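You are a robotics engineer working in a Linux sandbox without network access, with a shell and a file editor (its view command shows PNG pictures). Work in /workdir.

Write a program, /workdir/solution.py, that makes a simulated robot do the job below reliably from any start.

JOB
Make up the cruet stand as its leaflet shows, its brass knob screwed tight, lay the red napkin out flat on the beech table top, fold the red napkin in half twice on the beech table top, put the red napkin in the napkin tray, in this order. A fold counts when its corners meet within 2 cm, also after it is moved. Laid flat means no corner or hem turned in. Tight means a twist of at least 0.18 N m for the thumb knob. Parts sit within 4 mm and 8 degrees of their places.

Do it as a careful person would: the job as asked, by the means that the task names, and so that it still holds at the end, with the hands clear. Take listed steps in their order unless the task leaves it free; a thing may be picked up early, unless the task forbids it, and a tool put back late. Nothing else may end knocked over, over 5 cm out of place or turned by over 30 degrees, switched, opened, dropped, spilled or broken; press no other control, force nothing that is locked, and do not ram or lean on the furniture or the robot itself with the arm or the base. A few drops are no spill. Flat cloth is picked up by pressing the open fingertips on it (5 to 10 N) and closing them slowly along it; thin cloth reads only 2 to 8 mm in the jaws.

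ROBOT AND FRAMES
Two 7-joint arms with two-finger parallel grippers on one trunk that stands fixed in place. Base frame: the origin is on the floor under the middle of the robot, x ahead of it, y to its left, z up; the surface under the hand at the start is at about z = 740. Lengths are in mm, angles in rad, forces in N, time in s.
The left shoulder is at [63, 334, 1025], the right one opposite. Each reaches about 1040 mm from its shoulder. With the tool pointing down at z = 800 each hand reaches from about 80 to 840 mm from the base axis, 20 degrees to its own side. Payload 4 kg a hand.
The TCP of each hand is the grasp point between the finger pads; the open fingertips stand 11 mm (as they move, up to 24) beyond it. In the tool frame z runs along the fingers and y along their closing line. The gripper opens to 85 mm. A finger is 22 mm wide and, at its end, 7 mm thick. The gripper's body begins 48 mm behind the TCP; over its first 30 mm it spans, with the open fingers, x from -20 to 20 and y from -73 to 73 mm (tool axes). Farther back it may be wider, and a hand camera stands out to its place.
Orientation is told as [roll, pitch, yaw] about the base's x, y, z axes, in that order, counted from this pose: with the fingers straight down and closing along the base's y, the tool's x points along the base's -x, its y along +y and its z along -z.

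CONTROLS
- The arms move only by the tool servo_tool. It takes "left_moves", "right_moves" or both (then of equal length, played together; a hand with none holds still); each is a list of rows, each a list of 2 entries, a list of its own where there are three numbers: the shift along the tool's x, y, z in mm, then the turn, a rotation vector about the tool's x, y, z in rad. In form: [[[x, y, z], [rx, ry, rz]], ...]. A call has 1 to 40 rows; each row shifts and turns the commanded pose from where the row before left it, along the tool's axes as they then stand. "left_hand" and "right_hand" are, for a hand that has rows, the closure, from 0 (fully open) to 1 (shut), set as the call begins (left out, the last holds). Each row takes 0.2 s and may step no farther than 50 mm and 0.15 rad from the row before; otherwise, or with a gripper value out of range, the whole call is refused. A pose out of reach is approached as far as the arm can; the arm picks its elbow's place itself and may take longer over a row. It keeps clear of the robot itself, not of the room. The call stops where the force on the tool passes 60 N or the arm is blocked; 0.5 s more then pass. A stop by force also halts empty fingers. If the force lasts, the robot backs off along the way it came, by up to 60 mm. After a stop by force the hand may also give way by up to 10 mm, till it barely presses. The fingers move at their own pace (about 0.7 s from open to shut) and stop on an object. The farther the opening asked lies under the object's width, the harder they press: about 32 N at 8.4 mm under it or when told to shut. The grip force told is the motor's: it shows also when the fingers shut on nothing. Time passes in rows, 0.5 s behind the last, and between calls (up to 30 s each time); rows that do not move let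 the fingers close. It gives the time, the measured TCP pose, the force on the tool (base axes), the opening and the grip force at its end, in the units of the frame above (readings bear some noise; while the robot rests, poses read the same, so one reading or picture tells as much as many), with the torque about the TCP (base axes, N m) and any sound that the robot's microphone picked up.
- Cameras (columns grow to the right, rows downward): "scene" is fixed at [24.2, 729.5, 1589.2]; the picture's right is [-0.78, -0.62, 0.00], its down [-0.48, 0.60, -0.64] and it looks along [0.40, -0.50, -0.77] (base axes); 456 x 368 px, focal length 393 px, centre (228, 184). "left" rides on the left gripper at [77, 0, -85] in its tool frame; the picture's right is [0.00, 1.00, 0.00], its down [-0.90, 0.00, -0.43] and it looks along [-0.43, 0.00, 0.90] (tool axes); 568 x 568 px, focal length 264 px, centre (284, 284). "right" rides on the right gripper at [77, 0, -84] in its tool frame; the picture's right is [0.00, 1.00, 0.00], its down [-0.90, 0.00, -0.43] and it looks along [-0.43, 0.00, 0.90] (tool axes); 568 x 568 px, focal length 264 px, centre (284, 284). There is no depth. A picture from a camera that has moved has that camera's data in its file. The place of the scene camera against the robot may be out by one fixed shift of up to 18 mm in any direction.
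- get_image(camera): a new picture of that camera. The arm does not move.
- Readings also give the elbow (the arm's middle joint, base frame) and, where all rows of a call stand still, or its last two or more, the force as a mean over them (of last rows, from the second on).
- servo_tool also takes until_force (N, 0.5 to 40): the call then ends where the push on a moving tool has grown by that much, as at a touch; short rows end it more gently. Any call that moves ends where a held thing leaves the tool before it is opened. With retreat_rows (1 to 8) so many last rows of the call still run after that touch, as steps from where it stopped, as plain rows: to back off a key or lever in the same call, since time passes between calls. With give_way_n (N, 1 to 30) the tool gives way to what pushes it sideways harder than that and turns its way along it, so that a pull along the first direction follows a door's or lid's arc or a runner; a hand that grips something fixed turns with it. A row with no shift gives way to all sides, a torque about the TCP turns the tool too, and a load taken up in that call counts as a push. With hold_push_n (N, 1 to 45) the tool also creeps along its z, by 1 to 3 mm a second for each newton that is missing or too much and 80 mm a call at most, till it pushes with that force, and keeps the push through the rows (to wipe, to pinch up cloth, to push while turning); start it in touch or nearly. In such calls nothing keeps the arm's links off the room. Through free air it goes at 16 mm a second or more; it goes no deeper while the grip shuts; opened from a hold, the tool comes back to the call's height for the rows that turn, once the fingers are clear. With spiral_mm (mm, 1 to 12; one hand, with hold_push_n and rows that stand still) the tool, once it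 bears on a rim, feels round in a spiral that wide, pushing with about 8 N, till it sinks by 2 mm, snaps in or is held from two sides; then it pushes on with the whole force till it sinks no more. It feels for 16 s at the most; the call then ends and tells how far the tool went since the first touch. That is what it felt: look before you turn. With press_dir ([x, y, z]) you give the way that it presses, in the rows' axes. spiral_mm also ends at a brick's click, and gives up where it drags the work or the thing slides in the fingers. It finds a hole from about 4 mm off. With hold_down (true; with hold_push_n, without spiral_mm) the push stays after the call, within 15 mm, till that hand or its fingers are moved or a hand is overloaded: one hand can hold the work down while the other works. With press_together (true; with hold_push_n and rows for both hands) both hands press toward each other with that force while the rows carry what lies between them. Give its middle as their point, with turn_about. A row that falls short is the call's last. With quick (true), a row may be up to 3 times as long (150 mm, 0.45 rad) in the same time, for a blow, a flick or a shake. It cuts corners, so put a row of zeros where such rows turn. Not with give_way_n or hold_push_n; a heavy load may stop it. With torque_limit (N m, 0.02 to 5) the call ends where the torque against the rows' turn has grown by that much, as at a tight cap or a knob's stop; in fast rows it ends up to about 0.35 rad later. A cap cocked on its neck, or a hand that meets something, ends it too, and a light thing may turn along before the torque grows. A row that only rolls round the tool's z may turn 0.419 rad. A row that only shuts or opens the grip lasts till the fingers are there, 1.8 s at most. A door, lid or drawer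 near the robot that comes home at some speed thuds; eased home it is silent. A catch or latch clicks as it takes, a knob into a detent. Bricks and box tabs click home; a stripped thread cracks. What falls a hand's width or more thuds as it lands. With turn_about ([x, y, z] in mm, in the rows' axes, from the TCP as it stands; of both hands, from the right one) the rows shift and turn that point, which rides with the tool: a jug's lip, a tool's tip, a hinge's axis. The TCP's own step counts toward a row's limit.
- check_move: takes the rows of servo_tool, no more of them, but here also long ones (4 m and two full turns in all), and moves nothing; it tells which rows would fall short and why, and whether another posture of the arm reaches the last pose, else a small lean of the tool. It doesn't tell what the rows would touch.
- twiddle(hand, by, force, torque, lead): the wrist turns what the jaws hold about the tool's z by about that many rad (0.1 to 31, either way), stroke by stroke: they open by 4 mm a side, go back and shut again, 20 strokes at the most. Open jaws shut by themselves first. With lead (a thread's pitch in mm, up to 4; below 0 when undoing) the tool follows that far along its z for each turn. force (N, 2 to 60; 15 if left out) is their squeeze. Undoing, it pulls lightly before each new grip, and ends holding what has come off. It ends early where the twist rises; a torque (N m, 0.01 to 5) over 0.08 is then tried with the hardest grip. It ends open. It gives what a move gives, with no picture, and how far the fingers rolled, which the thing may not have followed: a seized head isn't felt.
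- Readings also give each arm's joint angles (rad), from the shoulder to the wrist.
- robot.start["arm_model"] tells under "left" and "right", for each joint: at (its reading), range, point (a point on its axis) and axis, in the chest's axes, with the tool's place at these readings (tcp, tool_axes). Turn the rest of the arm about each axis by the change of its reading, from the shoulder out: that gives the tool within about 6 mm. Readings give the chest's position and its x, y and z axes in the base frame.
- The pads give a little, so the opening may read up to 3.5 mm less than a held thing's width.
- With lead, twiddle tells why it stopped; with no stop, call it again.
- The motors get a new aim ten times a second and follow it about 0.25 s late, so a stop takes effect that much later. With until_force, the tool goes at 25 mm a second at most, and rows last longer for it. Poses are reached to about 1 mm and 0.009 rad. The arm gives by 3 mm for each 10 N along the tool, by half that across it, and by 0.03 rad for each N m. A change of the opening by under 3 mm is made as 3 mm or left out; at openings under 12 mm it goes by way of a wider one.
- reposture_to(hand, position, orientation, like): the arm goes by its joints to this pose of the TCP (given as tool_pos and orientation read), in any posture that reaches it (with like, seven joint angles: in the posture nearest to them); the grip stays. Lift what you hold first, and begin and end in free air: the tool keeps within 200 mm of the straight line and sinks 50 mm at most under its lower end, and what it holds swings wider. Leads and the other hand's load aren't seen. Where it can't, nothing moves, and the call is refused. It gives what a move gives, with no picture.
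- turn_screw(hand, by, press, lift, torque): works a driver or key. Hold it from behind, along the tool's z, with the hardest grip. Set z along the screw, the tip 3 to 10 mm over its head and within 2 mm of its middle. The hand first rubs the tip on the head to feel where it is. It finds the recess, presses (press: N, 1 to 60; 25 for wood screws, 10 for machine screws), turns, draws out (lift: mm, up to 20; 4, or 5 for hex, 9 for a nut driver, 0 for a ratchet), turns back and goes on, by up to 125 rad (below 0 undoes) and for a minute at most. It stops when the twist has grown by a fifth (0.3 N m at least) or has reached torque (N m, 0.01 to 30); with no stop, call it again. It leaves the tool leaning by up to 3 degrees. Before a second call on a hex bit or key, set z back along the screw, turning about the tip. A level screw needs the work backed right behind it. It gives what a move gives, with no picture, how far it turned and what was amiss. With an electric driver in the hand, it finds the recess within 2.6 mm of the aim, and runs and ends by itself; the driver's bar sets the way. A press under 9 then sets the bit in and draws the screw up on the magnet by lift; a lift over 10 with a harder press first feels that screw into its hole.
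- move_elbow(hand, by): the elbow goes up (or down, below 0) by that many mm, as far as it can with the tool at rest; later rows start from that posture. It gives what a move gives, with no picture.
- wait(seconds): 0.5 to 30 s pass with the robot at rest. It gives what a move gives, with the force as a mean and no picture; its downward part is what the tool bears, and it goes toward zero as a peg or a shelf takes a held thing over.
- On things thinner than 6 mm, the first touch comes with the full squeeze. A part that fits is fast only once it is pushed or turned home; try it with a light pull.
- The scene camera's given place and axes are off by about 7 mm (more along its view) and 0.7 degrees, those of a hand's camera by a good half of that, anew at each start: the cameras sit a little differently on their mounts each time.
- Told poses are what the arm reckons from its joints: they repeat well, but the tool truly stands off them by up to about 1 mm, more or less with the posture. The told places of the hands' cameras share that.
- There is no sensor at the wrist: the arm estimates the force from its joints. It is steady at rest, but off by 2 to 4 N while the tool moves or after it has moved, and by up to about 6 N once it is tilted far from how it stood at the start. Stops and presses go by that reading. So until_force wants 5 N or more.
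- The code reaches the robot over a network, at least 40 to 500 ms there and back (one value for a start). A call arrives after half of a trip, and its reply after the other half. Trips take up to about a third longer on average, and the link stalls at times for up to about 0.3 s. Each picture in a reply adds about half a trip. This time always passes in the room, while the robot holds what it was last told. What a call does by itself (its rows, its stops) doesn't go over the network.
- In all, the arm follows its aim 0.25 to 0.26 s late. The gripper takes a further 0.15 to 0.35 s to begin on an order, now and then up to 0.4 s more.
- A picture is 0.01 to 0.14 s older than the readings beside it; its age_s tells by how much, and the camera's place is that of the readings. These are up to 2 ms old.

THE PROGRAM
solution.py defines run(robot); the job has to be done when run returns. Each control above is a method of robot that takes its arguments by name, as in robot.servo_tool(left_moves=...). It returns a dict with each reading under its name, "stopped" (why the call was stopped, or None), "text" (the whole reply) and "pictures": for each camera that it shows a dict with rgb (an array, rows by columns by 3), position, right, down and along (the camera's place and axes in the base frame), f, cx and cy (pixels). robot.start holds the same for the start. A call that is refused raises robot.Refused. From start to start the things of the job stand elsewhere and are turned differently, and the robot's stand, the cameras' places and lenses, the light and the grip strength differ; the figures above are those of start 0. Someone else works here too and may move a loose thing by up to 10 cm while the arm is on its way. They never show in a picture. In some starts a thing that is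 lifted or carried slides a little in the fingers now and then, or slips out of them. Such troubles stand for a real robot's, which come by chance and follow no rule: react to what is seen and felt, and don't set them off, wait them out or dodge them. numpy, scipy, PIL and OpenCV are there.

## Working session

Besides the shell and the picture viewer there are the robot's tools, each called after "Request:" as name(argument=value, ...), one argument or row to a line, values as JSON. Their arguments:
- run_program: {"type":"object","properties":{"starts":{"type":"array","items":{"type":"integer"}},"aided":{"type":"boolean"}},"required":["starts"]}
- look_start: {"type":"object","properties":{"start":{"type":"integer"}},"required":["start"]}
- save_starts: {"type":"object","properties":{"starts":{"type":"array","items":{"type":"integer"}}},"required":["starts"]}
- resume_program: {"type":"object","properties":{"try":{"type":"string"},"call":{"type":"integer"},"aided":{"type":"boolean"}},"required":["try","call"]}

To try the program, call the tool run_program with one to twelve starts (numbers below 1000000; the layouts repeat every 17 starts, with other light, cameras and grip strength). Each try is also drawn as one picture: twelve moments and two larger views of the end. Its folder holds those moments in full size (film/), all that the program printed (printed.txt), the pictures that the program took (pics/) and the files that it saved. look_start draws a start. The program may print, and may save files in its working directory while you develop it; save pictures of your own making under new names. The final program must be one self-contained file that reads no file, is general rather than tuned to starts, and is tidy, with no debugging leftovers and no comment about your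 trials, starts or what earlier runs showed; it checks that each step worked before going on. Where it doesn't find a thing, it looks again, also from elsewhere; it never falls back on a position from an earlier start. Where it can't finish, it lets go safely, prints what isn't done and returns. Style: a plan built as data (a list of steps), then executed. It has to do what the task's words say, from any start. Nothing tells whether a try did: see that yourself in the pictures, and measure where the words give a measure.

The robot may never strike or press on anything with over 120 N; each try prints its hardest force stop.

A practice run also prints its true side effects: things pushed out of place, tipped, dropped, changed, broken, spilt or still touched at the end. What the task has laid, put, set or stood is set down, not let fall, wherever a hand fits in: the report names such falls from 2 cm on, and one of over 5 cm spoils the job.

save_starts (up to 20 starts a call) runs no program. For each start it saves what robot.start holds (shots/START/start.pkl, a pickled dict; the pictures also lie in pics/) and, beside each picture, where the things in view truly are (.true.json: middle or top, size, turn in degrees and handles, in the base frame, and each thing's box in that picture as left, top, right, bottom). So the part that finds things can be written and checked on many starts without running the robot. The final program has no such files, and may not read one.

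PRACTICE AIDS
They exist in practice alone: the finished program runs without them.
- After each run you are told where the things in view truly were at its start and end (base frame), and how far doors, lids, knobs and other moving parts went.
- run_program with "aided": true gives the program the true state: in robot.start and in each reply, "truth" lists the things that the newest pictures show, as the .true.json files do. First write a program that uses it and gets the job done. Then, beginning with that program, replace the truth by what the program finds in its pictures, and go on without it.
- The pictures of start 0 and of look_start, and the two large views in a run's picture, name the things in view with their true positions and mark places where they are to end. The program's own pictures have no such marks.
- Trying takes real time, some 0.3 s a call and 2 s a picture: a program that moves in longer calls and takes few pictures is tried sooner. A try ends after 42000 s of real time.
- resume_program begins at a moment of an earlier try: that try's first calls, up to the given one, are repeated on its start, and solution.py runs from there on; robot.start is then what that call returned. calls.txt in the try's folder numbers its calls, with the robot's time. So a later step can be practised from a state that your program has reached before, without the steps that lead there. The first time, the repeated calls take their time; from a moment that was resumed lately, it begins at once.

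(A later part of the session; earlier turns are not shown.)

```bash
cd /workdir; cat src/h_napkin.py
```

```text
# ---------------------------------------------------------------- the napkin's steps

HALF = SIDE / 2
DRAWN_HEIGHT, DRAWN_BACK = 135.0, 220.0


class Napkin:
    """Spreading, folding and stowing the napkin."""

    def __init__(self, place, cruet):
        self.place, self.body, self.cruet = place, place.body, cruet
        self.hands = ClothHands(place)
        self.tray = self.basket = self.spot = self.cloth = None
        self.surveys = self.stalls = 0

    # ---- looking

    def survey(self):
        """Find the tray and the basket, and choose the spot on the beech top with the most room."""
        place = self.place
        aside = 45 * heading(2.4 * self.surveys) * min(self.surveys, 1)
        self.surveys += 1
        self.body.heeds_losses = False
        place.park("left")
        views = [place.view_from("right", aside + [x, y, 1060], down(0, lean))
                 for x, y, lean in ((420, -350, 0), (420, -50, 0), (600, -50, 0.2), (600, -350, 0.2))]
        if self.spot is None:
            calibrate(place.eyes["right"], views)
        self.tray, self.basket = (find_box(views, kind, place.table) for kind in (TRAY, BASKET))
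        spots = mesh(max(place.table.front + 180, 480) + np.arange(0, 30, 10),
                     place.table.left - np.arange(340, 560, 5), LYING).reshape(-1, 3)
        cloud = self.obstacles()
        room = (np.abs(spots[:, None, :2] - cloud[None, cloud[:, 2] < 790, :2]) - [30, 0]).max(2).min(1)
        self.spot = spots[np.argmax(np.minimum(room, 215) - 0.15 * np.abs(spots[:, 1] - 30))]

    def obstacles(self):
        return np.vstack([self.tray.cloud(), self.basket.cloud(), self.cruet.obstacles(None)[::3]])

    def look(self):
        """The napkin as it shows from over the work spot, else from other sides."""
        self.hands.part()
        self.place.park("left")
        views = [self.place.view_from("right", at(self.spot, 1040), TOOL_DOWN)]
        for aside in ([120, -220, 0], [-60, -220, 0], [0, 120, 0], None):
            try:
                self.cloth = Cloth(views, self.spot, 480)
                if self.cloth.is_whole() or aside is None:
                    return self.cloth
            except Failed:
                if aside is None:
                    raise
            views.append(self.place.view_from("right", at(self.spot + aside, 1060), down(0, 0.2 * (aside[0] > 0))))

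    # ---- spreading

    def draw_out(self, box):
        """Drag the napkin from a box onto the work spot by a bit of it that lies in a corner."""
        place, hands, hand = self.place, self.hands, "right"
        yaw = bearing(box.middle - self.body.arms[hand].shoulder)
        views = [place.view_from(hand, at(box.middle - 110 * heading(yaw), 930), down(yaw, 0.25))]
        if box is self.basket:
            box = self.basket = find_box(views, BASKET, place.table)
        heap, goal = Cloth(views, box.middle, 170, box.kind.floor + 8), self.spot + [-135, 165, 0]
        corner = min((box.point(box.kind.half * signs, box.kind.floor) for signs in itertools.product((1, -1), repeat=2)),
                     key=lambda point: apart(point, goal - 65 * LEFTWARD))
        closing = box.axes[:, 1]
        axes, rim = hands.level_axes(hand, corner, closing), box.cloud()
        spots = heap.plane[::3, ::3].reshape(-1, 3) + UP * (11 * abs(axes[2, 0]) - 8)
        spots = spots[np.all([heap.covers(spots + by * closing) for by in (-20, 0, 20)], 0) & (box.outside_by(spots) < -12)]
        point = next((spot for spot in spots[np.argsort(np.linalg.norm(spots - corner, axis=1))]
                      if clearance(*tips_at(spot, axes, 36), 36, rim) > 7), None)
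        if point is None:
            raise Failed(f"the fingers find no place to take the napkin in the {box.kind.name}")
        hands.pinch(heap, {hand: point}, closing, {hand: axes}, 36)
        self.drag(hand, point, closing, goal)

    def drag(self, hand, point, closing, goal):
        """Draw the pinched napkin over any rim in its way to a point of the table, and let go."""
        hands, way, axes = self.hands, unit(at(goal - point, 0)), self.body.aim[hand][1]
        yaws = wrap(2 * (bearing(way) - bearing(closing))) / 2 + np.array(sorted(np.arange(-2.4, 2.5, 0.3), key=abs))
        choices = [down(bearing(axes[:, 1]) - np.pi / 2 + yaw) for yaw in yaws if abs(yaw) < 2]
        turned = next((r for r in choices if abs(self.body.foresee(hand, [hands.reaching(hand, goal, r)])[0][6]) < 2.7), axes)
        hands.lead({hand: at(point, 815)}, {hand: axes})
        for stop in (at(point + min(120, apart(point, goal) / 2) * way, 815),
                     at(goal - min(100, apart(point, goal) / 3) * way, 775), at(goal, TABLE + 10)):
            hands.lead({hand: stop}, {hand: turned})
        hands.release(heading(bearing(turned[:, 1])))

    def pinch_axes(self, points):
        """Tool axes with which both hands can pinch at {hand: point}, if there are any."""
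        line, cloud = unit(points["left"] - points["right"]), self.obstacles()
        poses = {h: self.hands.reaching(h, points[h], axes, 48) for h, axes in facing(line, ALONG).items()}
        stretch = max(self.body.arms[hand].stretch(*pose) for hand, pose in poses.items())
        if apart(*points.values()) > 170 and (abs(line[0]) < 0.8 or stretch < 0.93) and all(
                points[h][0] > self.place.table.front + 12 and abs(pose[1][2, 1]) < 0.04 and pose[1][2, 2] < -0.93
                and clearance(*pose, 48, cloud) > 6 for h, pose in poses.items()):
            return {hand: pose[1] for hand, pose in poses.items()}
        return None

    def holds(self, cloth):
        """Pairs of points to lift the napkin by, the best first: neighbouring corners, else tips far apart.

        Hung from opposite corners it would fold onto itself, so a lone corner is taken some way along its edge.
        Where it lies double, the fingers keep off the edge, so as to take the upper layer alone."""
        options, inset = [], 26 if cloth.area < 0.6 * SIDE ** 2 and self.stalls else 10
        for first, second in itertools.permutations(cloth.peaks(), 2):
            gap, points = apart(first.point, second.point), [p.point + 36 * p.inward for p in (first, second)]
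            line = unit(second.point - first.point)
            if (first.likeness > 0.45 or cloth.area > 0.65 * SIDE ** 2) and 0.45 < first.inward @ line < 0.9 and 250 < gap < 345:
                inward = inset * across(line) * np.sign(across(line) @ first.inward)
                options.append((1000 + 200 * (first.likeness + second.likeness) - abs(gap - SIDE) / 2,
                                [first.point + inward + 35 * line, second.point + inward - 35 * line]))
            elif first.likeness > 0.65 and gap > 345:
                for sign in (1, -1):
                    edge, inward = (turn(UP * side * np.pi / 4) @ first.inward for side in (sign, -sign))
                    length = apart(first.point, cloth.edge(first.point + 12 * first.inward, edge))
                    options.append((gap + length, [first.point + np.clip(length - 22, 21, 105) * edge + 26 * inward, points[1]]))
            options.append((gap, points))
        holds = []
        for _, points in sorted(options, key=lambda option: -option[0]):
            points = dict(zip(HANDS, sorted(points, key=lambda point: -point[1])))
            if apart(*points.values()) > 0.6 * max(apart(*p) for _, p in options) and self.pinch_axes(points) \
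                    and all(max(apart(points[h], other[h]) for h in HANDS) > 40 for other in holds):
                holds.append(points)
        return holds

    def gather(self, cloth):
        """Drag the napkin onto the work spot with one hand, by the bit nearest to where that is to end."""
        goal, cloud = self.spot + [-135, 165, 0], self.obstacles()
        for peak in sorted(cloth.peaks(), key=lambda peak: apart(peak.point, goal) - 1000 * (apart(peak.point, goal) > 150)):
            point, hand = peak.point + 30 * peak.inward, "left" if peak.point[1] > self.spot[1] + 80 else "right"
            axes = self.hands.level_axes(hand, point, peak.inward)
            if point[0] > self.place.table.front + 12 and min(box.outside_by(point) for box in (self.tray, self.basket)) > 0 \
                    and clearance(*tips_at(point, axes, 48), 48, cloud) > 6:
                self.place.park("right" if hand == "left" else "left")
                self.hands.pinch(cloth, {hand: point}, peak.inward, {hand: axes})
                return self.drag(hand, point, peak.inward, goal if apart(point, goal) > 150 else self.spot + [100, -100, 0])
        raise Failed("the fingers find no place to take the napkin")

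    def shake_out(self, cloth, points, flip=False):
        """Lift the napkin by two points, pull it taut between them and draw it down onto the work spot."""
        hands, line = self.hands, unit(points["left"] - points["right"])
        middle, span = np.mean(list(points.values()), 0), apart(*points.values())
        way = AHEAD * np.sign(across(line) @ (cloth.middle - middle)) * (-1 if flip else 1)
        hands.pinch(cloth, points, line, self.pinch_axes(points))
        hands.carry(middle, line, span, 110, 25)
        hands.carry(self.spot, LEFTWARD, span, 335, 30)
        span = hands.tauten(self.spot, 335, 390)
        hang = np.interp(span, [240, 340], [SIDE - 25, 235])
        start = self.spot - way * (hang - 90) + LEFTWARD * max(span / 2 - 130, 0)
        start[0] = max(start[0], 305)
        for along, height in ((0, hang + 30), (25, hang - 25), (0.46 * hang, 0.58 * hang), (hang - 30, 60),
                              (hang + 20, 26), (hang + 55, 10)):
            hands.carry(start + along * way, LEFTWARD, span, height)
        hands.unpinch(LEFTWARD)

    def lay_flat(self):
        for _ in range(10):
            before, cloth = self.cloth, self.look()
            self.stalls = self.stalls + 1 if before and abs(cloth.area - before.area) < 0.06 * SIDE ** 2 else 0
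            holds = self.holds(cloth)
            points = holds[self.stalls // 2 % len(holds)] if holds else None
            DEV(self, "look", 1, cloth, points)
            if cloth.is_flat():
                return
            boxes = [box for box in (self.basket, self.tray) if np.mean(box.outside_by(cloth.outline) < 10) > 0.6]
            if boxes:
                self.draw_out(boxes[0])
            elif points:
                self.shake_out(cloth, points)
            else:
                self.gather(cloth)
        raise Failed("the napkin would not lie flat")

    # ---- folding

    def corners_ahead(self, expected, way, line, within):
        """The corners that the hands are to fold onto, as their own cameras show them."""
        seen = {h: Cloth([self.place.look(h)], expected[h], 140).corner(way, sign * line) for h, sign in SIDES.items()}
        log(">>   goals", *(g.round().astype(int).tolist() for g in seen.values()))
        return {hand: seen[hand] if apart(seen[hand], expected[hand]) < within else expected[hand] for hand in HANDS}

    def take_end(self, way, line, insets, turns, layers, bite):
        """Scoop the end of the napkin that faces away from `way`, so far from its corners, and raise it a little."""
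        hands, cloth = self.hands, self.cloth
        corners = {hand: cloth.corner(-way, sign * line) for hand, sign in SIDES.items()}
        line, outward = crosswise(corners, -way)
        edges = {h: cloth.edge(corners[h] - SIDES[h] * inset * line - 25 * outward, outward) for h, inset in zip(HANDS, insets)}
        hands.scoop(cloth, edges, outward, facing(line, turns), layers, bite)
        held = [hands.tips(hand) for hand in HANDS]
        return np.mean(held, 0), line, apart(*held)

    def fold_once(self):
        """Take the near hem, draw the napkin toward the robot by it, and turn it over onto the far hem."""
        hands, tab = self.hands, 43
        start, line, span = self.take_end(*self.cloth.directions(), (24, 24), CAMERAS_IN, 1, 32)
        drawn = at([max(self.place.table.front - 25, 325), self.cloth.middle[1]], LYING)
        hands.carry(start, line, span, 30, 25, CAMERAS_IN)
        hands.carry(drawn, LEFTWARD, span, DRAWN_HEIGHT, 15, CAMERAS_IN)
        DEV(self, "pulled", 2)
        goals = {hand: drawn + (DRAWN_BACK - 20) * AHEAD + sign * HALF * LEFTWARD for hand, sign in SIDES.items()}
        for within, stops in ((70, ((110, 97), (tab + 30, 68))), (20, ((tab + 14, 36), (tab, 12)))):
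            goals = self.corners_ahead(goals, AHEAD, LEFTWARD, within)
            line, way = crosswise(goals, AHEAD)
            for back, height in stops:
                hands.carry(sum(goals.values()) / 2 - back * way, line, span, height, 15, CAMERAS_IN)
        DEV(self, "down", 2)
        hands.unroll(way, TABLE + 4)

    def fold_twice(self):
        """Take the right end of the strip and turn it over onto the left end, drawn to the right if that is too far off."""
        hands, insets, tab, lean = self.hands, (24, 20), 32, 0.5
        ahead, left = self.cloth.directions()
        goals = {hand: self.cloth.corner(left, sign * ahead) for hand, sign in SIDES.items()}
        line, way = crosswise(goals, left)
        leaned, cloud = turn(across(way) * lean), self.cruet.obstacles(None)

        def fits(pull):
            poses = {h: tips_at(at(goals[h] - (tab + pull - 20) * way - 22 * SIDES[h] * line, TABLE + 18), leaned @ axes)
                     for h, axes in facing(line, CAMERAS_OUT).items()}
            return all(self.body.arms[h].stretch(*pose) < 0.975 and clearance(*pose, 50, cloud) > 8 for h, pose in poses.items())

        most = min(goal[1] for goal in goals.values()) - DRAWN_BACK - self.tray.cloud()[:, 1].max() + 20
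        pull = next((pull for pull in np.arange(0, most, 10) if fits(pull)), max(most, 0))
        log(">>   pull", pull, most)
        start, first_line, span = self.take_end(left, ahead, insets, CAMERAS_OUT, 2, 44)
        hands.carry(start + (20 if not pull else 0) * way, first_line, span, 30, 20, CAMERAS_OUT)
        if pull:
            goals = {hand: goal - pull * way for hand, goal in goals.items()}
            hands.carry(goals["left"] - (insets[0] + span / 2) * line - DRAWN_BACK * way, line, span, DRAWN_HEIGHT, 15, CAMERAS_OUT)
            DEV(self, "pulled", 2)
        for back, height, leaning in ((155, 108, 0.5), (tab + 50, 70, 0.9), (tab + 15, 40, 1), (tab, 18, 1)):
            hands.carry(goals["left"] - (insets[0] + span / 2) * line - back * way, line, span, height, 20, CAMERAS_OUT,
                        across(way) * lean * leaning)
            if pull and height > 50:
                goals = self.corners_ahead(goals, way, line, 50 if height > 100 else 20)
                line, way = crosswise(goals, way)
        DEV(self, "down", 2)
        hands.slip_out(way, TABLE + 8)

    def check_shape(self, length, width):
        """Make sure that the napkin lies as a neat rectangle of this size from left to right and from near to far."""
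        cloth = self.look()
        DEV(self, "strip" if length > HALF else "packet", 1, cloth)
        size = np.array([np.ptp(cloth.outline @ way) for way in cloth.directions()[::-1]])
        log(">>   size", size.round(), round(cloth.area / length / width, 2))
        if np.abs(size - [length, width]).max() > 40 or abs(cloth.area / (length * width) - 1) > 0.25:
            raise Failed("the corners of the napkin do not meet")

    # ---- stowing

    def stow(self):
        """Draw the folded napkin by its spine over the tray's rim, low, so that its layers stay together."""
        hands, hand, cloth = self.hands, "right", self.cloth
        if self.tray.outside_by(cloth.outline).max() < 0:
            return
        tray = self.tray = find_box([self.place.view_from(hand, at(self.tray.middle, 1040), TOOL_DOWN)], TRAY, self.place.table)
        ends = {h: cloth.corner(-LEFTWARD, sign * AHEAD) for h, sign in SIDES.items()}
        line, outward = crosswise(ends, -LEFTWARD)
        spine = cloth.edge(sum(ends.values()) / 2 - 25 * outward, outward)
        hands.scoop(cloth, {hand: spine}, outward, {hand: down(bearing(line))}, 4, 66, 14, 0)
        yaw = wrap(4 * tray.angle) / 4
        way, goal = heading(yaw - np.pi / 2), tray.middle + np.clip((spine - tray.middle) @ heading(yaw), -10, 10) * heading(yaw)
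        hands.lead({hand: hands.tips(hand) + 25 * outward + 30 * UP}, {hand: down(bearing(line))})
        for along, height in ((-160, 55), (-50, 60), (10, 45), (20, 12)):
            if (goal + along * way - hands.tips(hand)) @ way > 0:
                hands.lead({hand: goal + along * way + height * UP}, {hand: down(yaw)})
                DEV(self, "drag", 2)
        hands.release(way)

    def check_tray(self):
        """Make sure that the napkin lies in the tray, still folded."""
        view = self.place.view_from("right", at(self.tray.middle, 1000), TOOL_DOWN)
        cloth = self.cloth = Cloth([view], self.tray.middle, 200, TRAY.floor + 6)
        DEV(self, "stowed", 1, cloth)
        size = np.array([np.ptp(cloth.outline @ way) for way in cloth.directions()[::-1]])
        log(">>   size", size.round(), round(cloth.area / HALF ** 2, 2))
        if self.tray.outside_by(cloth.outline).max() > 0 or size.max() > HALF + 50:
            raise Failed("the napkin does not lie folded in the tray")

    def let_go(self):
        """Lower what the hands still hold onto the table, and draw them clear."""
        body, hands = self.body, self.hands
        body.play({hand: [body.aim[hand]] * 3 for hand in HANDS})
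        holding = [hand for hand in hands.holding if 0.8 <= body.width(hand) < 15 and hands.tips(hand)[2] > TABLE + 22]
        hands.holding = ()
        if len(holding) == 1 and apart(*map(hands.tips, HANDS)) < 400:
            hands.part()
            self.place.park("left" if holding == ["right"] else "right")
        if holding:
            here = {hand: hands.tips(hand) for hand in holding}
            middle, axes = np.mean(list(here.values()), 0), {hand: body.aim[hand][1] for hand in holding}
            for goal, height in ((self.spot + 60 * AHEAD, max(middle[2], 820)), (self.spot - 100 * AHEAD, TABLE + 18)):
                hands.lead({h: at(p - middle + goal, height) for h, p in here.items()}, axes)
        hands.assume(dict(body.aim), 50)
        hands.rise(HANDS, 60)
        hands.part()
        for hand in HANDS:
            self.place.withdraw(hand)
```

```bash
cd /workdir; cat exp/l2.py exp/dv2.py exp/full.py exp/r.py exp/var.py src/y_plan.py src/z_dev.py; cat src/f_cloth.py
```

```text
def fold_s(self,tab=13,top=135,over=12):
    hands, cloth = self.hands, self.cloth
    ahead, left = cloth.directions()
    corners = {hand: cloth.corner(ahead, sign * left) for hand, sign in SIDES.items()}
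    line, outward = crosswise(corners, ahead)
    points = {h: cloth.edge(corners[h] - 35 * sign * line - 25 * outward, outward) - 10 * outward for h, sign in SIDES.items()}
    axes = {h: hands.reaching(h, points[h], r, 48)[1] for h, r in facing(line, ALONG).items()}
    hands.pinch(cloth, points, line, axes); DEV(self,'pinched',2)
    hands.carry(sum(points.values()) / 2, line, apart(*points.values()), 110, 25)
    hands.carry(self.spot, LEFTWARD, apart(*points.values())-20, 335, 30)
    span = hands.tauten(self.spot, 335, 270)
    drawn = at([max(self.place.table.front + 35, 385), self.spot[1]], LYING)
    for along, height in ((325, 292), (245, 255), (150, 170), (85, top), (0, top)):
        hands.carry(drawn + along * AHEAD, LEFTWARD, span, height)
    DEV(self, "pulled", 2)
    goals = {hand: drawn + 160 * AHEAD + sign * HALF * LEFTWARD for hand, sign in SIDES.items()}
    for within, stops in ((70, ((115, 115, 0), (tab + 55, 72, 0))), (20, ((tab + 12, 36, 0), (tab - over, 24, 4), (tab, 9, -4)))):
        goals = self.corners_ahead(goals, AHEAD, LEFTWARD, within)
        line, way = crosswise(goals, AHEAD)
        for back, height, wider in stops:
            hands.carry(sum(goals.values()) / 2 - back * way, line, span + wider, height, 15)
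            DEV(self,'way',2)
    hands.unpinch(line)
# dev hooks for the integrated program
VERB=[1]
KN2={}
def nap(b):
    t=thing(b,'red napkin')
    if t: KN2['n']=t
    return KN2.get('n')
def corners(b): return np.array(nap(b)['own_corners'])
_s=[0]
def save(im,name):
    _s[0]+=1; cv2.imwrite(f's{_s[0]:02d}_{name}.png',im[:,:,::-1])
def snap(b,name,cam='scene',c=(520,60)):
    p=pic(b,cam); im=p['rgb']
    if cam=='scene':
        v=at(c,830)-p['position']; u=int(p['cx']+p['f']*(v@p['right'])/(v@p['along'])); w=int(p['cy']+p['f']*(v@p['down'])/(v@p['along']))
        im=cv2.resize(cv2.copyMakeBorder(im,130,130,130,130,0)[w:w+260,u:u+260],(520,520),interpolation=cv2.INTER_CUBIC)
    save(im,name)
_vinit=View.__init__
def _v2(self,picture,*a): _vinit(self,picture,*a); self.rgb=np.ascontiguousarray(picture['rgb'])
View.__init__=_v2
def spread(C): return int(max(np.linalg.norm(p-q) for p in C for q in C))
def brief(C):
    I=lambda v:np.round(v).astype(int).tolist()
    if spread(C)<75:
        o=np.argsort(C[:,2]); H=C*[1,1,0]
        return 'order',''.join(map(str,o)),I(C[o[0]]),I(C[o[1:]]-C[o[0]]),'SPREAD',spread(C),spread(H)
    for a,b,c,d in ((0,1,3,2),(0,3,1,2)):
        if max(np.linalg.norm(C[a]-C[b]),np.linalg.norm(C[c]-C[d]))<75:
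            out=[]
            for i,j in sorted(((a,b),(c,d)),key=lambda p:-C[p[0]][1]):
                if C[i][2]>C[j][2]: i,j=j,i
                out+=[f'{i}{j}',I(C[i]),I(C[j]-C[i])]
            return out
    return (I(C),)
def shot(nk,cl,name,marks=(),half=260,c=None):
    b=nk.body; c=nk.spot+[30,0,0] if c is None else c; g=(np.arange(400)-199.5)*half/200
    P=mesh(c[0]-g,c[1]-g,cl.level); im=np.zeros((400,400,3),np.uint8)
    for v in cl.views[::-1]:
        px=v.project(P).astype(np.float32); m=v.sees(P)>0.5
        im[m]=cv2.remap(v.rgb,px[...,0],px[...,1],cv2.INTER_CUBIC)[m]
    uv=lambda k:(int(200+(c[1]-k[1])*200/half),int(200+(c[0]-k[0])*200/half))
    C=corners(b); pk=cl.peaks()
    for i,k in enumerate(C): cv2.circle(im,uv(k),2,(0,255,255),-1); cv2.putText(im,str(i),(uv(k)[0]+4,uv(k)[1]-4),0,.45,(0,255,255),1)
    for k in marks: cv2.drawMarker(im,uv(k),(0,255,0),cv2.MARKER_CROSS,12,2)
    for p in pk: cv2.putText(im,f'{p.likeness*10:.0f}',uv(p.point-18*p.inward),0,.5,(255,255,255),2)
    cv2.putText(im,f"{_os.path.basename(_os.getcwd())[-8:]} #{_n[0]} {nap(b)['lies_open']} a{cl.area/SIDE**2:.2f}",(4,392),0,.55,(0,255,0),2)
    save(im,name); log(f'>> {name} call',_n[0],'t',b.now['time_s'],'open',nap(b)['lies_open'],'area',round(cl.area/SIDE**2,3),*brief(C))
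def keep(nk):
    w,c=nk.place,nk.cruet
    _pickle.dump(dict(eyes={h:(e.mount,e.beech) for h,e in w.eyes.items()},table=dict(w.table.__dict__),stand=(c.stand.middle,c.stand.angle,c.stand.tints),board=c.board,
       boxes=[(x.middle,x.angle) for x in (nk.tray,nk.basket)],spot=nk.spot),open('state.pkl','wb'))
DEVCAMS={}
def DEV(o,tag,level=1,cloth=None,points=None):
    if cloth is not None:
        keep(o); return shot(o,cloth,tag,list((points or {}).values()),*((130,cloth.middle) if cloth.area<0.33*SIDE**2 and tag!='look' else ()))
    if not hasattr(o,'body'): return log('>>  ',tag)
    b=o.body
    if level>VERB[0] and tag not in DEVCAMS: return log('>>  ',tag) if level<3 else None
    for h in DEVCAMS.get(tag,''): snap(b,tag+h,{'l':'left','r':'right','s':'scene'}[h])
    if not DEVCAMS.get(tag): pic(b,'scene')
    C=corners(b); hs=getattr(o,'hands',o)
    log(f'>>   {tag:8s} #{_n[0]}',*brief(C),'tips',[(hs.tips(h).round().astype(int).tolist(),b.width(h)) for h in HANDS])
def resumed(robot,run):
    import glob
    w=Workplace(robot); st=_pickle.load(open(glob.glob(f'/workdir/runs/{run}*/state.pkl')[0],'rb'))
    for h,(m,be) in st['eyes'].items(): w.eyes[h].mount,w.eyes[h].beech=m,be
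    w.table=Table.__new__(Table); w.table.__dict__.update(st['table'])
    c=Cruet(w); c.stand=Stand(*st['stand']); c.board=st['board']; c.fitted=list(SHAPES)
    nk=Napkin(w,c); w.body.heeds_losses=False
    if 'boxes' in st: nk.tray,nk.basket=[Box(k,*a) for k,a in zip((TRAY,BASKET),st['boxes'])]; nk.spot=st['spot']
    return nk,w.body
def oblique(nk,name,p,frm,h='right',dist=150,lean=0.8):
    """view of point p from the side `frm` (bearing)"""
    b=nk.body; R=down(frm,-lean); cam=at(p+dist*heading(frm),TABLE+135); pos=cam-R@np.array([77,0,-85.])
    nk.place.travel(h,pos,down(frm),opening=85); b.go(h,at(pos,pos[2]+30),R); v=nk.place.look(h); u=v.project(at(p,748)).astype(int)
    im=cv2.copyMakeBorder(v.rgb,100,100,100,100,0)[u[1]+20:u[1]+180,u[0]+20:u[0]+180]; save(cv2.resize(im,(400,400),interpolation=cv2.INTER_CUBIC),name)
    b.go(h,at(pos,900),down(frm))
VERB[0]=2
DEVCAMS.update(scooped='lr',pulled='s')
T0=_time.time(); CAP=50*60
_lg=Body.call
def _capped(self,control,**a):
    if _time.time()-T0>CAP: log('!! TIME CAP'); raise SystemExit
    return _lg(self,control,**a)
Body.call=_capped
_co=carry_out
def carry_out(step):
    r=_co(step); log(f'>> == {step.name}: {r} call {_n[0]} real {(_time.time()-T0)/60:.0f} min') if 'napkin' in step.name or 'check' in step.name or not r else None; return r
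TRIES=3
# resume: S = index offset from the plan's end given by FROM
def run(robot):
    nk,b=resumed(robot,RUN); plan=make_plan(nk.cruet,nk)
    execute(plan,[s.name for s in plan].index(FROM))
def variant(VARS):
    i=int(open('/workdir/var.txt').read()); open('/workdir/var.txt','w').write(str(i+1)); log('>> VARIANT',VARS[i%len(VARS)]); return VARS[i%len(VARS)]


# ---------------------------------------------------------------- the plan

Step = collections.namedtuple("Step", "name action let_go back", defaults=[0])
TRIES = 5


def make_plan(cruet, napkin):
    """The steps in their order, each with its way to free the hands and how many steps to go back after a failure."""
    def fitting(shape):
        return functools.partial(cruet.fit, shape)

    def checking(length, width):
        return functools.partial(napkin.check_shape, length, width)

    return [Step("find the cruet stand and its parts", cruet.survey, cruet.let_go),
            Step("put the post over the rod", fitting(POST), cruet.let_go),
            Step("start the knob on the thread", cruet.start_knob, cruet.let_go),
            Step("screw the knob down", cruet.tighten_knob, cruet.let_go),
            Step("bring the wells within reach", cruet.bring_stand_in_reach, cruet.let_go),
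            *(Step(f"put the {shape.name} in its well", fitting(shape), cruet.let_go) for shape in BOTTLES),
            Step("make room on the beech top", cruet.clear_stand_away, cruet.let_go),
            Step("make sure the knob is tight", cruet.tighten_knob, cruet.let_go),
            Step("check the cruet stand", cruet.check, cruet.let_go),
            Step("find the tray and the basket", napkin.survey, napkin.let_go),
            Step("lay the napkin out flat", napkin.lay_flat, napkin.let_go),
            Step("fold the napkin in half", napkin.fold_once, napkin.let_go, back=1),
            Step("check the first fold", checking(SIDE, HALF), napkin.let_go, back=2),
            Step("fold the napkin in half again", napkin.fold_twice, napkin.let_go, back=1),
            Step("check the second fold", checking(HALF, HALF), napkin.let_go, back=4),
            Step("put the napkin in the tray", napkin.stow, napkin.let_go, back=1),
            Step("check the napkin in the tray", napkin.check_tray, napkin.let_go, back=6)]


def carry_out(step):
    """Do a step and tell whether it worked; if it did not, the hands are freed."""
    try:
        log("== STEP", step.name, _n[0])
        step.action()
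        return True
    except Failed as trouble:
        print(f"Trouble with '{step.name}': {trouble}")
        log("!! FAILED", step.name, _n[0], trouble)
    try:
        step.let_go()
    except Failed as trouble:
        print(f"Trouble while letting go: {trouble}")
        log("!! LETGO", trouble)
    return False


def execute(plan, index=0):
    failures = collections.Counter()
    while index < len(plan):
        step = plan[index]
        if carry_out(step):
            index += 1
            continue
        failures[step.name] += 1
        if failures[step.name] >= TRIES:
            print("Not done:", "; ".join(left.name for left in plan[index:]))
            return
        index -= step.back
    print("All steps are done.")


def run(robot):
    place = Workplace(robot)
    cruet = Cruet(place)
    execute(make_plan(cruet, Napkin(place, cruet)))

# ---- development aids
import time as _time, json as _json, pickle as _pickle, os as _os
_call=Body.call
_n=[0]
def log(*a):
    with open('log.txt','a') as f: _print(*a,file=f)
import builtins as _b
_print=_b.print
def _logged(self,control,**a):
    t=_time.time(); r=_call(self,control,**a); _n[0]+=1
    hs=[h for h in HANDS if h+'_moves' in a or a.get('hand')==h]
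    if control=='get_image':
        if SAVE_PICS:
            c=dict(r['pictures'][a['camera']]); c['png']=cv2.imencode('.png',c.pop('rgb'))[1]
            with open('data.pkl','ab') as f: _pickle.dump(dict(n=_n[0],cam=a['camera'],pic=c,truth=r.get('truth'),tag=TAG[0],now={k:v for k,v in self.now.items() if k.startswith(('left_','right_'))}),f)
        n=[t for t in (r.get('truth') or []) if t['name']=='red napkin']
        if DEV_LOG: log(f'#{_n[0]}   pic',a['camera'],*([n[0].get('own_corners'),n[0].get('lies_open')] if n else []))
        return r
    extra={k:str(v)[:150] for k,v in r.items() if not k.startswith(('left_','right_','chest','left joints','right joints','stopped')) and k not in('text','truth','pictures','time_s')}
    if DEV_LOG and 'time_s' in r: log(f"#{_n[0]} {r['time_s']} {control[:5]}",*[f"{h[0].upper()}{len(a.get(h+'_moves',[]))} {np.round(r[h+'_tool_pos'],1).tolist()} {np.round(r[h+'_orientation'],2).tolist()} q{np.round(r[h+'_joint angles'][3:],1).tolist()} F{np.round(r[h+'_wrist_force']).astype(int).tolist()} w{r[h+'_grip_width']} g{r[h+'_grip_force']}" for h in hs],(r['stopped'] or '')[:75],f'[{_time.time()-t:.0f}s]',extra or '')
    return r
DEV_LOG=True
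SAVE_PICS=True
TAG=['']
Body.call=_logged
_init=Body.__init__
def _init2(self,robot):
    if 'arm_model' not in robot.start:
        robot.start['arm_model']=_pickle.load(open('/workdir/shots/0/start.pkl','rb'))['arm_model']
    if 'left_tool_pos' not in robot.start: robot.start.update(robot.wait(seconds=0.5))
    _init(self,robot)
Body.__init__=_init2
def thing(b,name):
    for t in b.now.get('truth') or []:
        if t['name']==name and 'centre' in t: return t
def pic(b,c): return b.call('get_image',camera=c)['pictures'][c]
def DEV(*a): pass


# ---------------------------------------------------------------- seeing the napkin

SIDE, CELL, LYING = 318.0, 19.7, TABLE + 1
Peak = collections.namedtuple("Peak", "point inward likeness")


def across(way):
    """The level direction to the left of another."""
    return np.cross(UP, unit(at(way, 0)))


def disc(radius):
    return cv2.getStructuringElement(cv2.MORPH_ELLIPSE, (2 * radius + 1,) * 2)


class Cloth:
    """The napkin as some views show it: mapped from straight above, a millimetre to a cell."""

    def __init__(self, views, middle, half=330, level=LYING):
        self.views, self.level = views, level
        self.origin = at(middle, level) - [half, half, 0]
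        self.plane = self.origin + mesh(np.arange(2 * half), np.arange(2 * half), 0)
        red = (mean_tint(views, "red", self.plane) > 0).astype(np.uint8)
        labels, count = ndimage.label(cv2.morphologyEx(red, cv2.MORPH_CLOSE, disc(9)))
        sizes = np.bincount(labels.ravel(), minlength=2)[1:]
        if sizes.max() < 2500:
            raise Failed("the napkin was not found")
        self.mask = ndimage.binary_fill_holes(labels == sizes.argmax() + 1)
        self.area, self.middle = float(self.mask.sum()), self.plane[self.mask].mean(0)
        border = max(cv2.findContours(self.mask.astype(np.uint8), cv2.RETR_EXTERNAL, cv2.CHAIN_APPROX_NONE)[0], key=len)
        self.outline = self.plane[border[:, 0, 1], border[:, 0, 0]]

    def covers(self, points):
        return pick(self.mask.astype(np.float32), (points - self.origin)[..., 1::-1]) > 0.5

    def is_whole(self):
        """Whether the views reach beyond the outline all round."""
        beyond = self.outline + 12 * np.array([unit(way) for way in self.outline - self.middle])
        return np.mean(sum(view.sees(beyond) for view in self.views) < 0.5) < 0.02

    def shows_in(self, view, near):
        """Whether a later view has the cloth in the same place, around a point."""
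        points = at(near, self.level) + mesh(*[np.arange(-90, 91, 3)] * 2, 0).reshape(-1, 3)
        points = points[view.sees(points) > 0.9]
        red, expected = view.tint_at("red", points) > 0, self.covers(points)
        DEV(self, f"same {(red & expected).sum() / max(expected.sum(), 1):.2f} {(red & ~expected).sum() / max(red.sum(), 1):.2f}", 1)
        return (red & expected).sum() > 0.4 * expected.sum() and (red & expected).sum() > 0.5 * red.sum()

    def directions(self):
        """The two directions of its edges that are nearest to ahead and to the left."""
        angle = np.radians(cv2.minAreaRect(self.outline[:, :2].astype(np.float32))[2])
        return heading(wrap(4 * angle) / 4), heading(wrap(4 * angle) / 4 + np.pi / 2)

    def is_flat(self):
        corners = [peak for peak in self.peaks() if peak.likeness > 0.55]
        return len(corners) == 4 and self.area > 0.915 * SIDE ** 2

    def paleness(self, points):
        """From 0 on the red ground to 1 on a stripe."""
        seen = sum(view.sees(points) for view in self.views)
        redness = sum(pick(view.colours()[..., 1], view.project(points)) * view.sees(points) for view in self.views)
        return np.clip((0.65 - redness / np.maximum(seen, 1e-3)) / 0.5, 0, 1) * (seen > 0.9) * self.covers(points)

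    def on_stripe(self, point, way, reach=24):
        """The nearest point on a stripe that runs about along `way` near a point."""
        offsets = np.arange(-reach, reach + 0.1, 0.5)
        patch = at(point, self.level) + offsets[:, None, None] * across(way) + np.arange(-9, 10)[:, None] * unit(at(way, 0))
        profile = ndimage.gaussian_filter1d(np.median(self.paleness(patch), 1), 5)
        if np.ptp(profile) < 0.2:
            raise Failed("the napkin's middle stripe cannot be made out")
        return at(point, self.level) + offsets[profile.argmax()] * across(way)

    def edge(self, point, way):
        """Where the cloth ends, going from a point on it along `way`."""
        line = at(point, self.level) + np.outer(np.arange(0, 400, 0.5), unit(at(way, 0)))
        return line[np.argmin(self.covers(line))]

    def tip(self, way):
        """The point of the outline that lies farthest along a direction."""
        return self.outline[np.argmax(self.outline @ way)]

    def corner(self, first, second):
        """Where the two edges meet that face these directions; a curled tip does not count."""
        tip, normals, levels = self.tip(first + second), [], []
        for facing, other in ((first, second), (second, first)):
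            lines = tip - np.arange(14, 62, 2)[:, None, None] * other - np.arange(-25, 25, 0.5)[:, None] * facing
            covered = self.covers(lines)
            rim = lines[np.arange(len(lines)), covered.argmax(1)]
            rim = rim[covered.any(1) & ~covered[:, 0] & (sum(view.sees(rim + 4 * facing) for view in self.views) > 0.9)]
            if len(rim) < 10:
                return tip
            slope, level = np.polyfit(rim @ other, rim @ facing, 1)
            normals.append((facing - slope * other)[:2])
            levels.append(level)
        return at(np.linalg.solve(normals, levels), self.level)

    def peaks(self):
        """The jutting points of the outline, each with its likeness to a flat corner of the napkin."""
        line = ndimage.gaussian_filter1d(self.outline, 2, axis=0, mode="wrap")
        before, after = np.roll(line, 30, 0) - line, np.roll(line, -30, 0) - line
        sharpness = (before * after).sum(1) / np.linalg.norm(before, axis=1) / np.linalg.norm(after, axis=1)
        sharpness[~self.covers(line + (before + after) / 3)] = -1
        peaks = []
        for index in np.flatnonzero((sharpness == ndimage.maximum_filter1d(sharpness, 50, mode="wrap")) & (sharpness > -0.8)):
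            ways = [unit(line[(index + 56 * sign) % len(line)] - line[(index + 12 * sign) % len(line)]) for sign in (1, -1)]
            steps = np.arange(6, 74, 2.0)
            patch = line[index] + steps[:, None, None] * ways[0] + steps[:, None] * ways[1]
            pale, likeness = self.paleness(patch), 0.0
            for first, second in itertools.product(np.arange(30, 46, 2), repeat=2):
                stripes = np.add.outer(np.abs(steps - first) < 3, np.abs(steps - second) < 3)
                likeness = max(likeness, np.corrcoef(stripes.ravel(), pale.ravel() + 1e-6 * stripes.ravel())[0, 1])
            likeness *= self.covers(patch).mean() ** 2 * np.clip(2.5 - 3 * abs(ways[0] @ ways[1]), 0, 1)
            peaks.append(Peak(line[index], unit(before[index] + after[index]), likeness))
        return peaks
```

```bash
cd /workdir; cat src/a_core.py src/d_place.py
```

```text
"""Cruet stand and napkin: assemble the stand, then spread, fold and stow the napkin."""
import collections
import functools
import itertools

import cv2
import numpy as np
from scipy import ndimage, optimize
from scipy.spatial.transform import Rotation

HANDS = ("left", "right")
UP = np.array([0.0, 0.0, 1.0])
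TOOL_DOWN = np.diag([-1.0, 1.0, -1.0])
STILL = [[0.0, 0.0, 0.0], [0.0, 0.0, 0.0]]
FULL_OPENING = 85.0


class Failed(Exception):
    """A step did not work out; the plan may try it again."""


class OutOfReach(Failed):
    """An arm fell short of a pose."""


# ---------------------------------------------------------------- geometry

def unit(v):
    v = np.asarray(v, float)
    return v / max(np.linalg.norm(v), 1e-9)


def turn(rotvec):
    return Rotation.from_rotvec(rotvec).as_matrix()


def rotvec_of(matrix):
    return Rotation.from_matrix(matrix).as_rotvec()


def wrap(angle):
    return (angle + np.pi) % (2 * np.pi) - np.pi


def heading(angle):
    return np.array([np.cos(angle), np.sin(angle), 0.0])


def bearing(v):
    return float(np.arctan2(v[1], v[0]))


def at(xy, z):
    return np.array([xy[0], xy[1], z], float)


def apart(a, b):
    return float(np.hypot(a[0] - b[0], a[1] - b[1]))


def down(yaw=0.0, lean=0.0, toward=None):
    """Tool axes: fingers down, camera trailing behind heading `yaw`, tips leaning `toward` a heading."""
    toward = yaw if toward is None else toward
    return turn(np.cross(heading(toward), UP) * lean) @ turn(UP * yaw) @ TOOL_DOWN


def tip_reach(opening):
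    """How far the fingertips stand beyond the TCP at this opening."""
    return float(np.interp(opening, [0, 20, 36, 50, 65, 85], [24.0, 23.8, 22.5, 20.5, 17.5, 11.0]))


# ---------------------------------------------------------------- arm model

class Arm:
    """Kinematics of one arm, to foresee what it reaches and how its wrist winds up."""

    def __init__(self, model, chest):
        self.zero = np.array(model["at"])
        self.limit = np.array(model["range"])
        self.points = np.array(model["point"]) + chest
        self.axes = np.array([unit(a) for a in model["axis"]])
        self.tcp = np.array(model["tcp"]) + chest
        self.tool = Rotation.from_matrix(np.array(model["tool_axes"]).T).as_matrix()
        self.shoulder = self.points[1]

    def forward(self, q):
        spins = turn(self.axes * (q - self.zero)[:, None])
        rot, shift, points, axes = np.eye(3), np.zeros(3), [], []
        for spin, point, axis in zip(spins, self.points, self.axes):
            points.append(rot @ point + shift)
            axes.append(rot @ axis)
            shift = shift + rot @ (point - spin @ point)
            rot = rot @ spin
        return rot @ self.tcp + shift, rot @ self.tool, np.array(points), np.array(axes)

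    def follow(self, q, poses):
        """Joint angles after tracking these poses with an endless last joint, and the worst miss in mm."""
        q, worst = np.array(q, float), 0.0
        low, high = self.limit[:6, 0] + 0.05, self.limit[:6, 1] - 0.05
        low[3] = 0.25
        for position, axes in poses:
            for _ in range(8):
                p, r, points, joints = self.forward(q)
                error = np.r_[(position - p) / 300, rotvec_of(axes @ r.T)]
                if np.linalg.norm(error) < 0.004:
                    break
                jac = np.vstack([np.cross(joints, p - points).T / 300, joints.T])
                ease = np.r_[np.clip(np.minimum(q[:6] - low, high - q[:6]) / 0.3, 0.15, 1), 1]
                step = ease * (jac.T @ np.linalg.solve(jac * ease @ jac.T + 2e-3 * np.eye(6), error))
                q += step / max(1.0, np.abs(step).max() / 0.4)
                q[:6] = np.clip(q[:6], low, high)
            worst = max(worst, 300 * np.linalg.norm(error))
        return q, worst

    def stretch(self, position, axes):
        """Share of the arm's length that it takes to put the wrist behind this pose."""
        hand = np.linalg.norm(self.tcp - self.points[5])
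        length = np.linalg.norm(self.points[3] - self.points[1]) + np.linalg.norm(self.points[5] - self.points[3])
        return np.linalg.norm(position - hand * axes[:, 2] - self.shoulder) / length


# ---------------------------------------------------------------- motion

def glide(start, end, count, spin=0):
    """Poses on the straight way from one pose to another, with `spin` more full turns of the wrist."""
    swing = rotvec_of(start[1].T @ end[1])
    return [(start[0] + (end[0] - start[0]) * t, start[1] @ turn(swing * t) @ turn(UP * 2 * np.pi * spin * t))
            for t in np.arange(1, count + 1) / count]


def rows_along(start, path):
    """The servo rows that lead from a pose through these others."""
    return [[(r.T @ (position - p)).tolist(), rotvec_of(r.T @ axes).tolist()]
            for (p, r), (position, axes) in zip([start, *path], path)]


def rows_needed(start, end, step, spin=0, swing=0.14):
    twist = rotvec_of(start[1].T @ end[1])
    angle = np.hypot(np.linalg.norm(twist[:2]), twist[2] + 2 * np.pi * spin)
    if spin:
        angle += np.linalg.norm(twist[:2])
    return int(max(1, np.ceil(np.linalg.norm(end[0] - start[0]) / step), np.ceil(angle / swing)))


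class Body:
    """The robot's two hands: readings, the poses last commanded, and moves in the base frame."""

    def __init__(self, robot):
        self.robot = robot
        self.now = dict(robot.start)
        chest = np.array(self.now["chest position"], float)
        self.arms = {h: Arm(robot.start["arm_model"][h], chest) for h in HANDS}
        self.aim = {h: self.pose(h) for h in HANDS}
        self.first_joints = {h: self.joints(h) for h in HANDS}
        self.heeds_losses = True

    def pose(self, hand):
        axes = Rotation.from_euler("xyz", self.now[hand + "_orientation"]).as_matrix() @ TOOL_DOWN
        return np.array(self.now[hand + "_tool_pos"], float), axes

    def width(self, hand):
        return self.now[hand + "_grip_width"]

    def force(self, hand):
        return np.array(self.now[hand + "_wrist_force"], float)

    def joints(self, hand):
        return np.array(self.now[hand + "_joint angles"], float)

    def call(self, control, **arguments):
        try:
            reply = getattr(self.robot, control)(**arguments)
        except self.robot.Refused as refusal:
            raise Failed(f"{control} was refused: {refusal}") from refusal
        self.now.update(reply)
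        return reply

    def play(self, paths, opening=None, **options):
        """Lead the hands through these poses, one a row. Tells whether an awaited touch ended the move."""
        for hand, width in (opening or {}).items():
            options[hand + "_hand"] = float(np.clip(1 - width / FULL_OPENING, 0, 1))
        total = len(next(iter(paths.values())))
        for first in range(0, total, 40):
            moves = {}
            for hand, path in paths.items():
                moves[hand + "_moves"] = rows_along(self.aim[hand], path[first:first + 40])
                self.aim[hand] = path[first:first + 40][-1]
            reply = self.call("servo_tool", **moves, **options)
            stopped = reply["stopped"]
            for hand in paths:
                (p, r), (aim_p, aim_r) = self.pose(hand), self.aim[hand]
                miss = max(np.linalg.norm(p - aim_p), 100 * np.linalg.norm(rotvec_of(r.T @ aim_r)))
                if stopped or miss > 2.5:
                    self.aim[hand] = (p, r)
                if miss > 10 and not stopped and any(hand in key and "out of reach" in key for key in reply):
                    raise OutOfReach(f"the {hand} hand cannot reach {np.round(aim_p)}")
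            if stopped and ("spiral_mm" in options or "until_force" in options and "changed by" in stopped):
                return True
            if stopped and (self.heeds_losses or "left the tool" not in stopped):
                raise Failed(stopped)
        return False

    def reaches(self, hand, poses):
        """Ask the robot whether the hand gets through these poses from where it is."""
        reply = self.robot.check_move(**{hand + "_moves": rows_along(self.aim[hand], poses)})
        return "fall short" not in reply["text"]

    def untangle(self, hand, position, axes):
        """Bring an arm with a joint at its end into a pose by its joints, in a posture like its first."""
        self.call("reposture_to", hand=hand, position=position.tolist(), like=[*self.first_joints[hand][:6].tolist(), 0],
                  orientation=Rotation.from_matrix(axes @ TOOL_DOWN).as_euler("xyz").tolist())
        self.aim[hand] = self.pose(hand)

    def foresee(self, hand, poses):
        """Joint angles and worst miss if the hand went through these poses by the short way."""
        way, last = [], self.aim[hand]
        for pose in poses:
            way += glide(last, pose, rows_needed(last, pose, 80, swing=0.35))
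            last = pose
        return self.arms[hand].follow(self.joints(hand), way)

    def move(self, goals, step=45.0, swing=0.14, unwind=False, then=(), **options):
        """Move hands straight to {hand: (position, axes)}; with `unwind` the wrist may go the long way round."""
        goals = {h: (np.array(p, float), self.aim[h][1] if r is None else r) for h, (p, r) in goals.items()}
        spins = dict.fromkeys(goals, 0)
        if unwind:
            for hand, goal in goals.items():
                joints = np.array([self.foresee(hand, [goal, *then][:n + 1])[0] for n in range(len(then) + 1)])
                winding = joints[:, 6] + 0.85 * joints[:, 4]
                middle = (winding.max() + winding.min()) / 2
                if np.abs(joints[:, 6]).max() > 2.6 and abs(middle) > np.pi + 0.2:
                    arm = self.arms[hand]
                    spins[hand] = -int(np.sign(middle) * np.sign(arm.axes[6] @ arm.tool[:, 2]))
        count = max(rows_needed(self.aim[h], g, step, spins[h], swing) for h, g in goals.items())
        return self.play({h: glide(self.aim[h], g, count, spins[h]) for h, g in goals.items()}, **options)

    def go(self, hand, position, axes=None, opening=None, **options):
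        opening = None if opening is None else {hand: opening}
        return self.move({hand: (position, axes)}, opening=opening, **options)

    def shift(self, hand, by, **options):
        return self.go(hand, self.aim[hand][0] + np.array(by, float), **options)

    def jaws(self, hand, opening, rows=1, **options):
        return self.play({hand: [self.aim[hand]] * rows}, {hand: opening}, **options)

    def leaning(self, hand, position, axes, most=0.97):
        """These axes, with the fingers leaned away from the shoulder as far as it takes to reach a position."""
        arm = self.arms[hand]
        hinge = np.cross(heading(bearing(position - arm.shoulder)), UP)
        leaned = [turn(hinge * lean) @ axes for lean in np.arange(0, 0.9, 0.04)]
        return next((r for r in leaned if arm.stretch(position, r) < most), leaned[-1])

    def settle(self, hand, position, axes, within=0.6):
        """Trim the commanded pose till the measured one is where it should be."""
        for _ in range(4):
            p, r = self.pose(hand)
            if np.linalg.norm(position - p) < within and np.linalg.norm(rotvec_of(r.T @ axes)) < 0.008:
                break
            aim_p, aim_r = self.aim[hand]
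            self.go(hand, aim_p + 0.8 * (position - p), turn(0.8 * rotvec_of(axes @ r.T)) @ aim_r)


# ---------------------------------------------------------------- the workplace

CLEAR = ROD_TOP + 24
PARKED = {"left": np.array([400.0, 420.0, 1080.0]), "right": np.array([400.0, -420.0, 1080.0])}
EASY = {"left": down(0.6), "right": down(-0.6)}


class Workplace:
    """The robot at the table: looking, and crossing the table above all that stands on it."""

    def __init__(self, robot):
        self.body = Body(robot)
        self.eyes = {hand: Eye() for hand in HANDS}
        self.table = None

    def look(self, hand):
        picture = self.body.call("get_image", camera=hand)["pictures"][hand]
        return View(picture, self.eyes[hand], self.body.pose(hand), self.body.width(hand))

    def travel(self, hand, position, axes, level=CLEAR + 14, opening=None, then=()):
        """Cross to above a position; an empty hand that gets stuck on the way is untangled at its home."""
        try:
            self.cross(hand, position, axes, level, opening, then)
        except OutOfReach:
            if opening is None:
                raise
            here = self.body.aim[hand][0]
            self.body.untangle(hand, at((here + PARKED[hand]) / 2, 1100), down(bearing(axes[:, 1]) - np.pi / 2))
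            self.cross(hand, position, axes, level, opening, then)

    def cross(self, hand, position, axes, level, opening, then):
        """Rise to a level and cross to above a position; the hand turns only well back from the leaflet."""
        body = self.body
        here, start_axes = body.aim[hand]
        start, end = at(here, max(here[2], level)), at(position, max(position[2], level))

        def kept_back(point):
            limit = self.table.leaflet_foot - 40 + 0.37 * (point[2] - 900) if self.table else np.inf
            return np.r_[min(point[0], limit), point[1:]] if point[2] < 1040 else point

        for point, wanted, crossing in ((start, start_axes, False), (kept_back(start), start_axes, False),
                                        (kept_back(end), axes, True), (end, axes, False)):
            if crossing or np.linalg.norm(point - body.aim[hand][0]) > 1:
                body.go(hand, point, body.leaning(hand, point, wanted, 0.985), unwind=crossing,
                        opening=opening if crossing else None, then=[(position, axes), *then])

    def view_from(self, hand, position, axes):
        self.travel(hand, position, axes, opening=FULL_OPENING)
        return self.look(hand)

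    def lower(self, hand, position, axes, force=10):
        """Go down to a pose, feeling for things in the way."""
        for _ in range(3):
            before = self.body.pose(hand)[0]
            if not self.body.go(hand, position, axes, step=20, until_force=force):
                return
            if np.linalg.norm(self.body.pose(hand)[0] - before) < 6:
                break
        raise Failed(f"something is in the way of the {hand} hand")

    def withdraw(self, hand):
        """Raise an empty hand clear of the table, whatever posture it was left in."""
        position, axes = self.body.aim[hand]
        self.travel(hand, position, axes, CLEAR + 60, opening=self.body.width(hand))
        self.travel(hand, position, EASY[hand], CLEAR + 60, opening=FULL_OPENING)

    def park(self, hand):
        self.travel(hand, PARKED[hand], EASY[hand], opening=FULL_OPENING)
```

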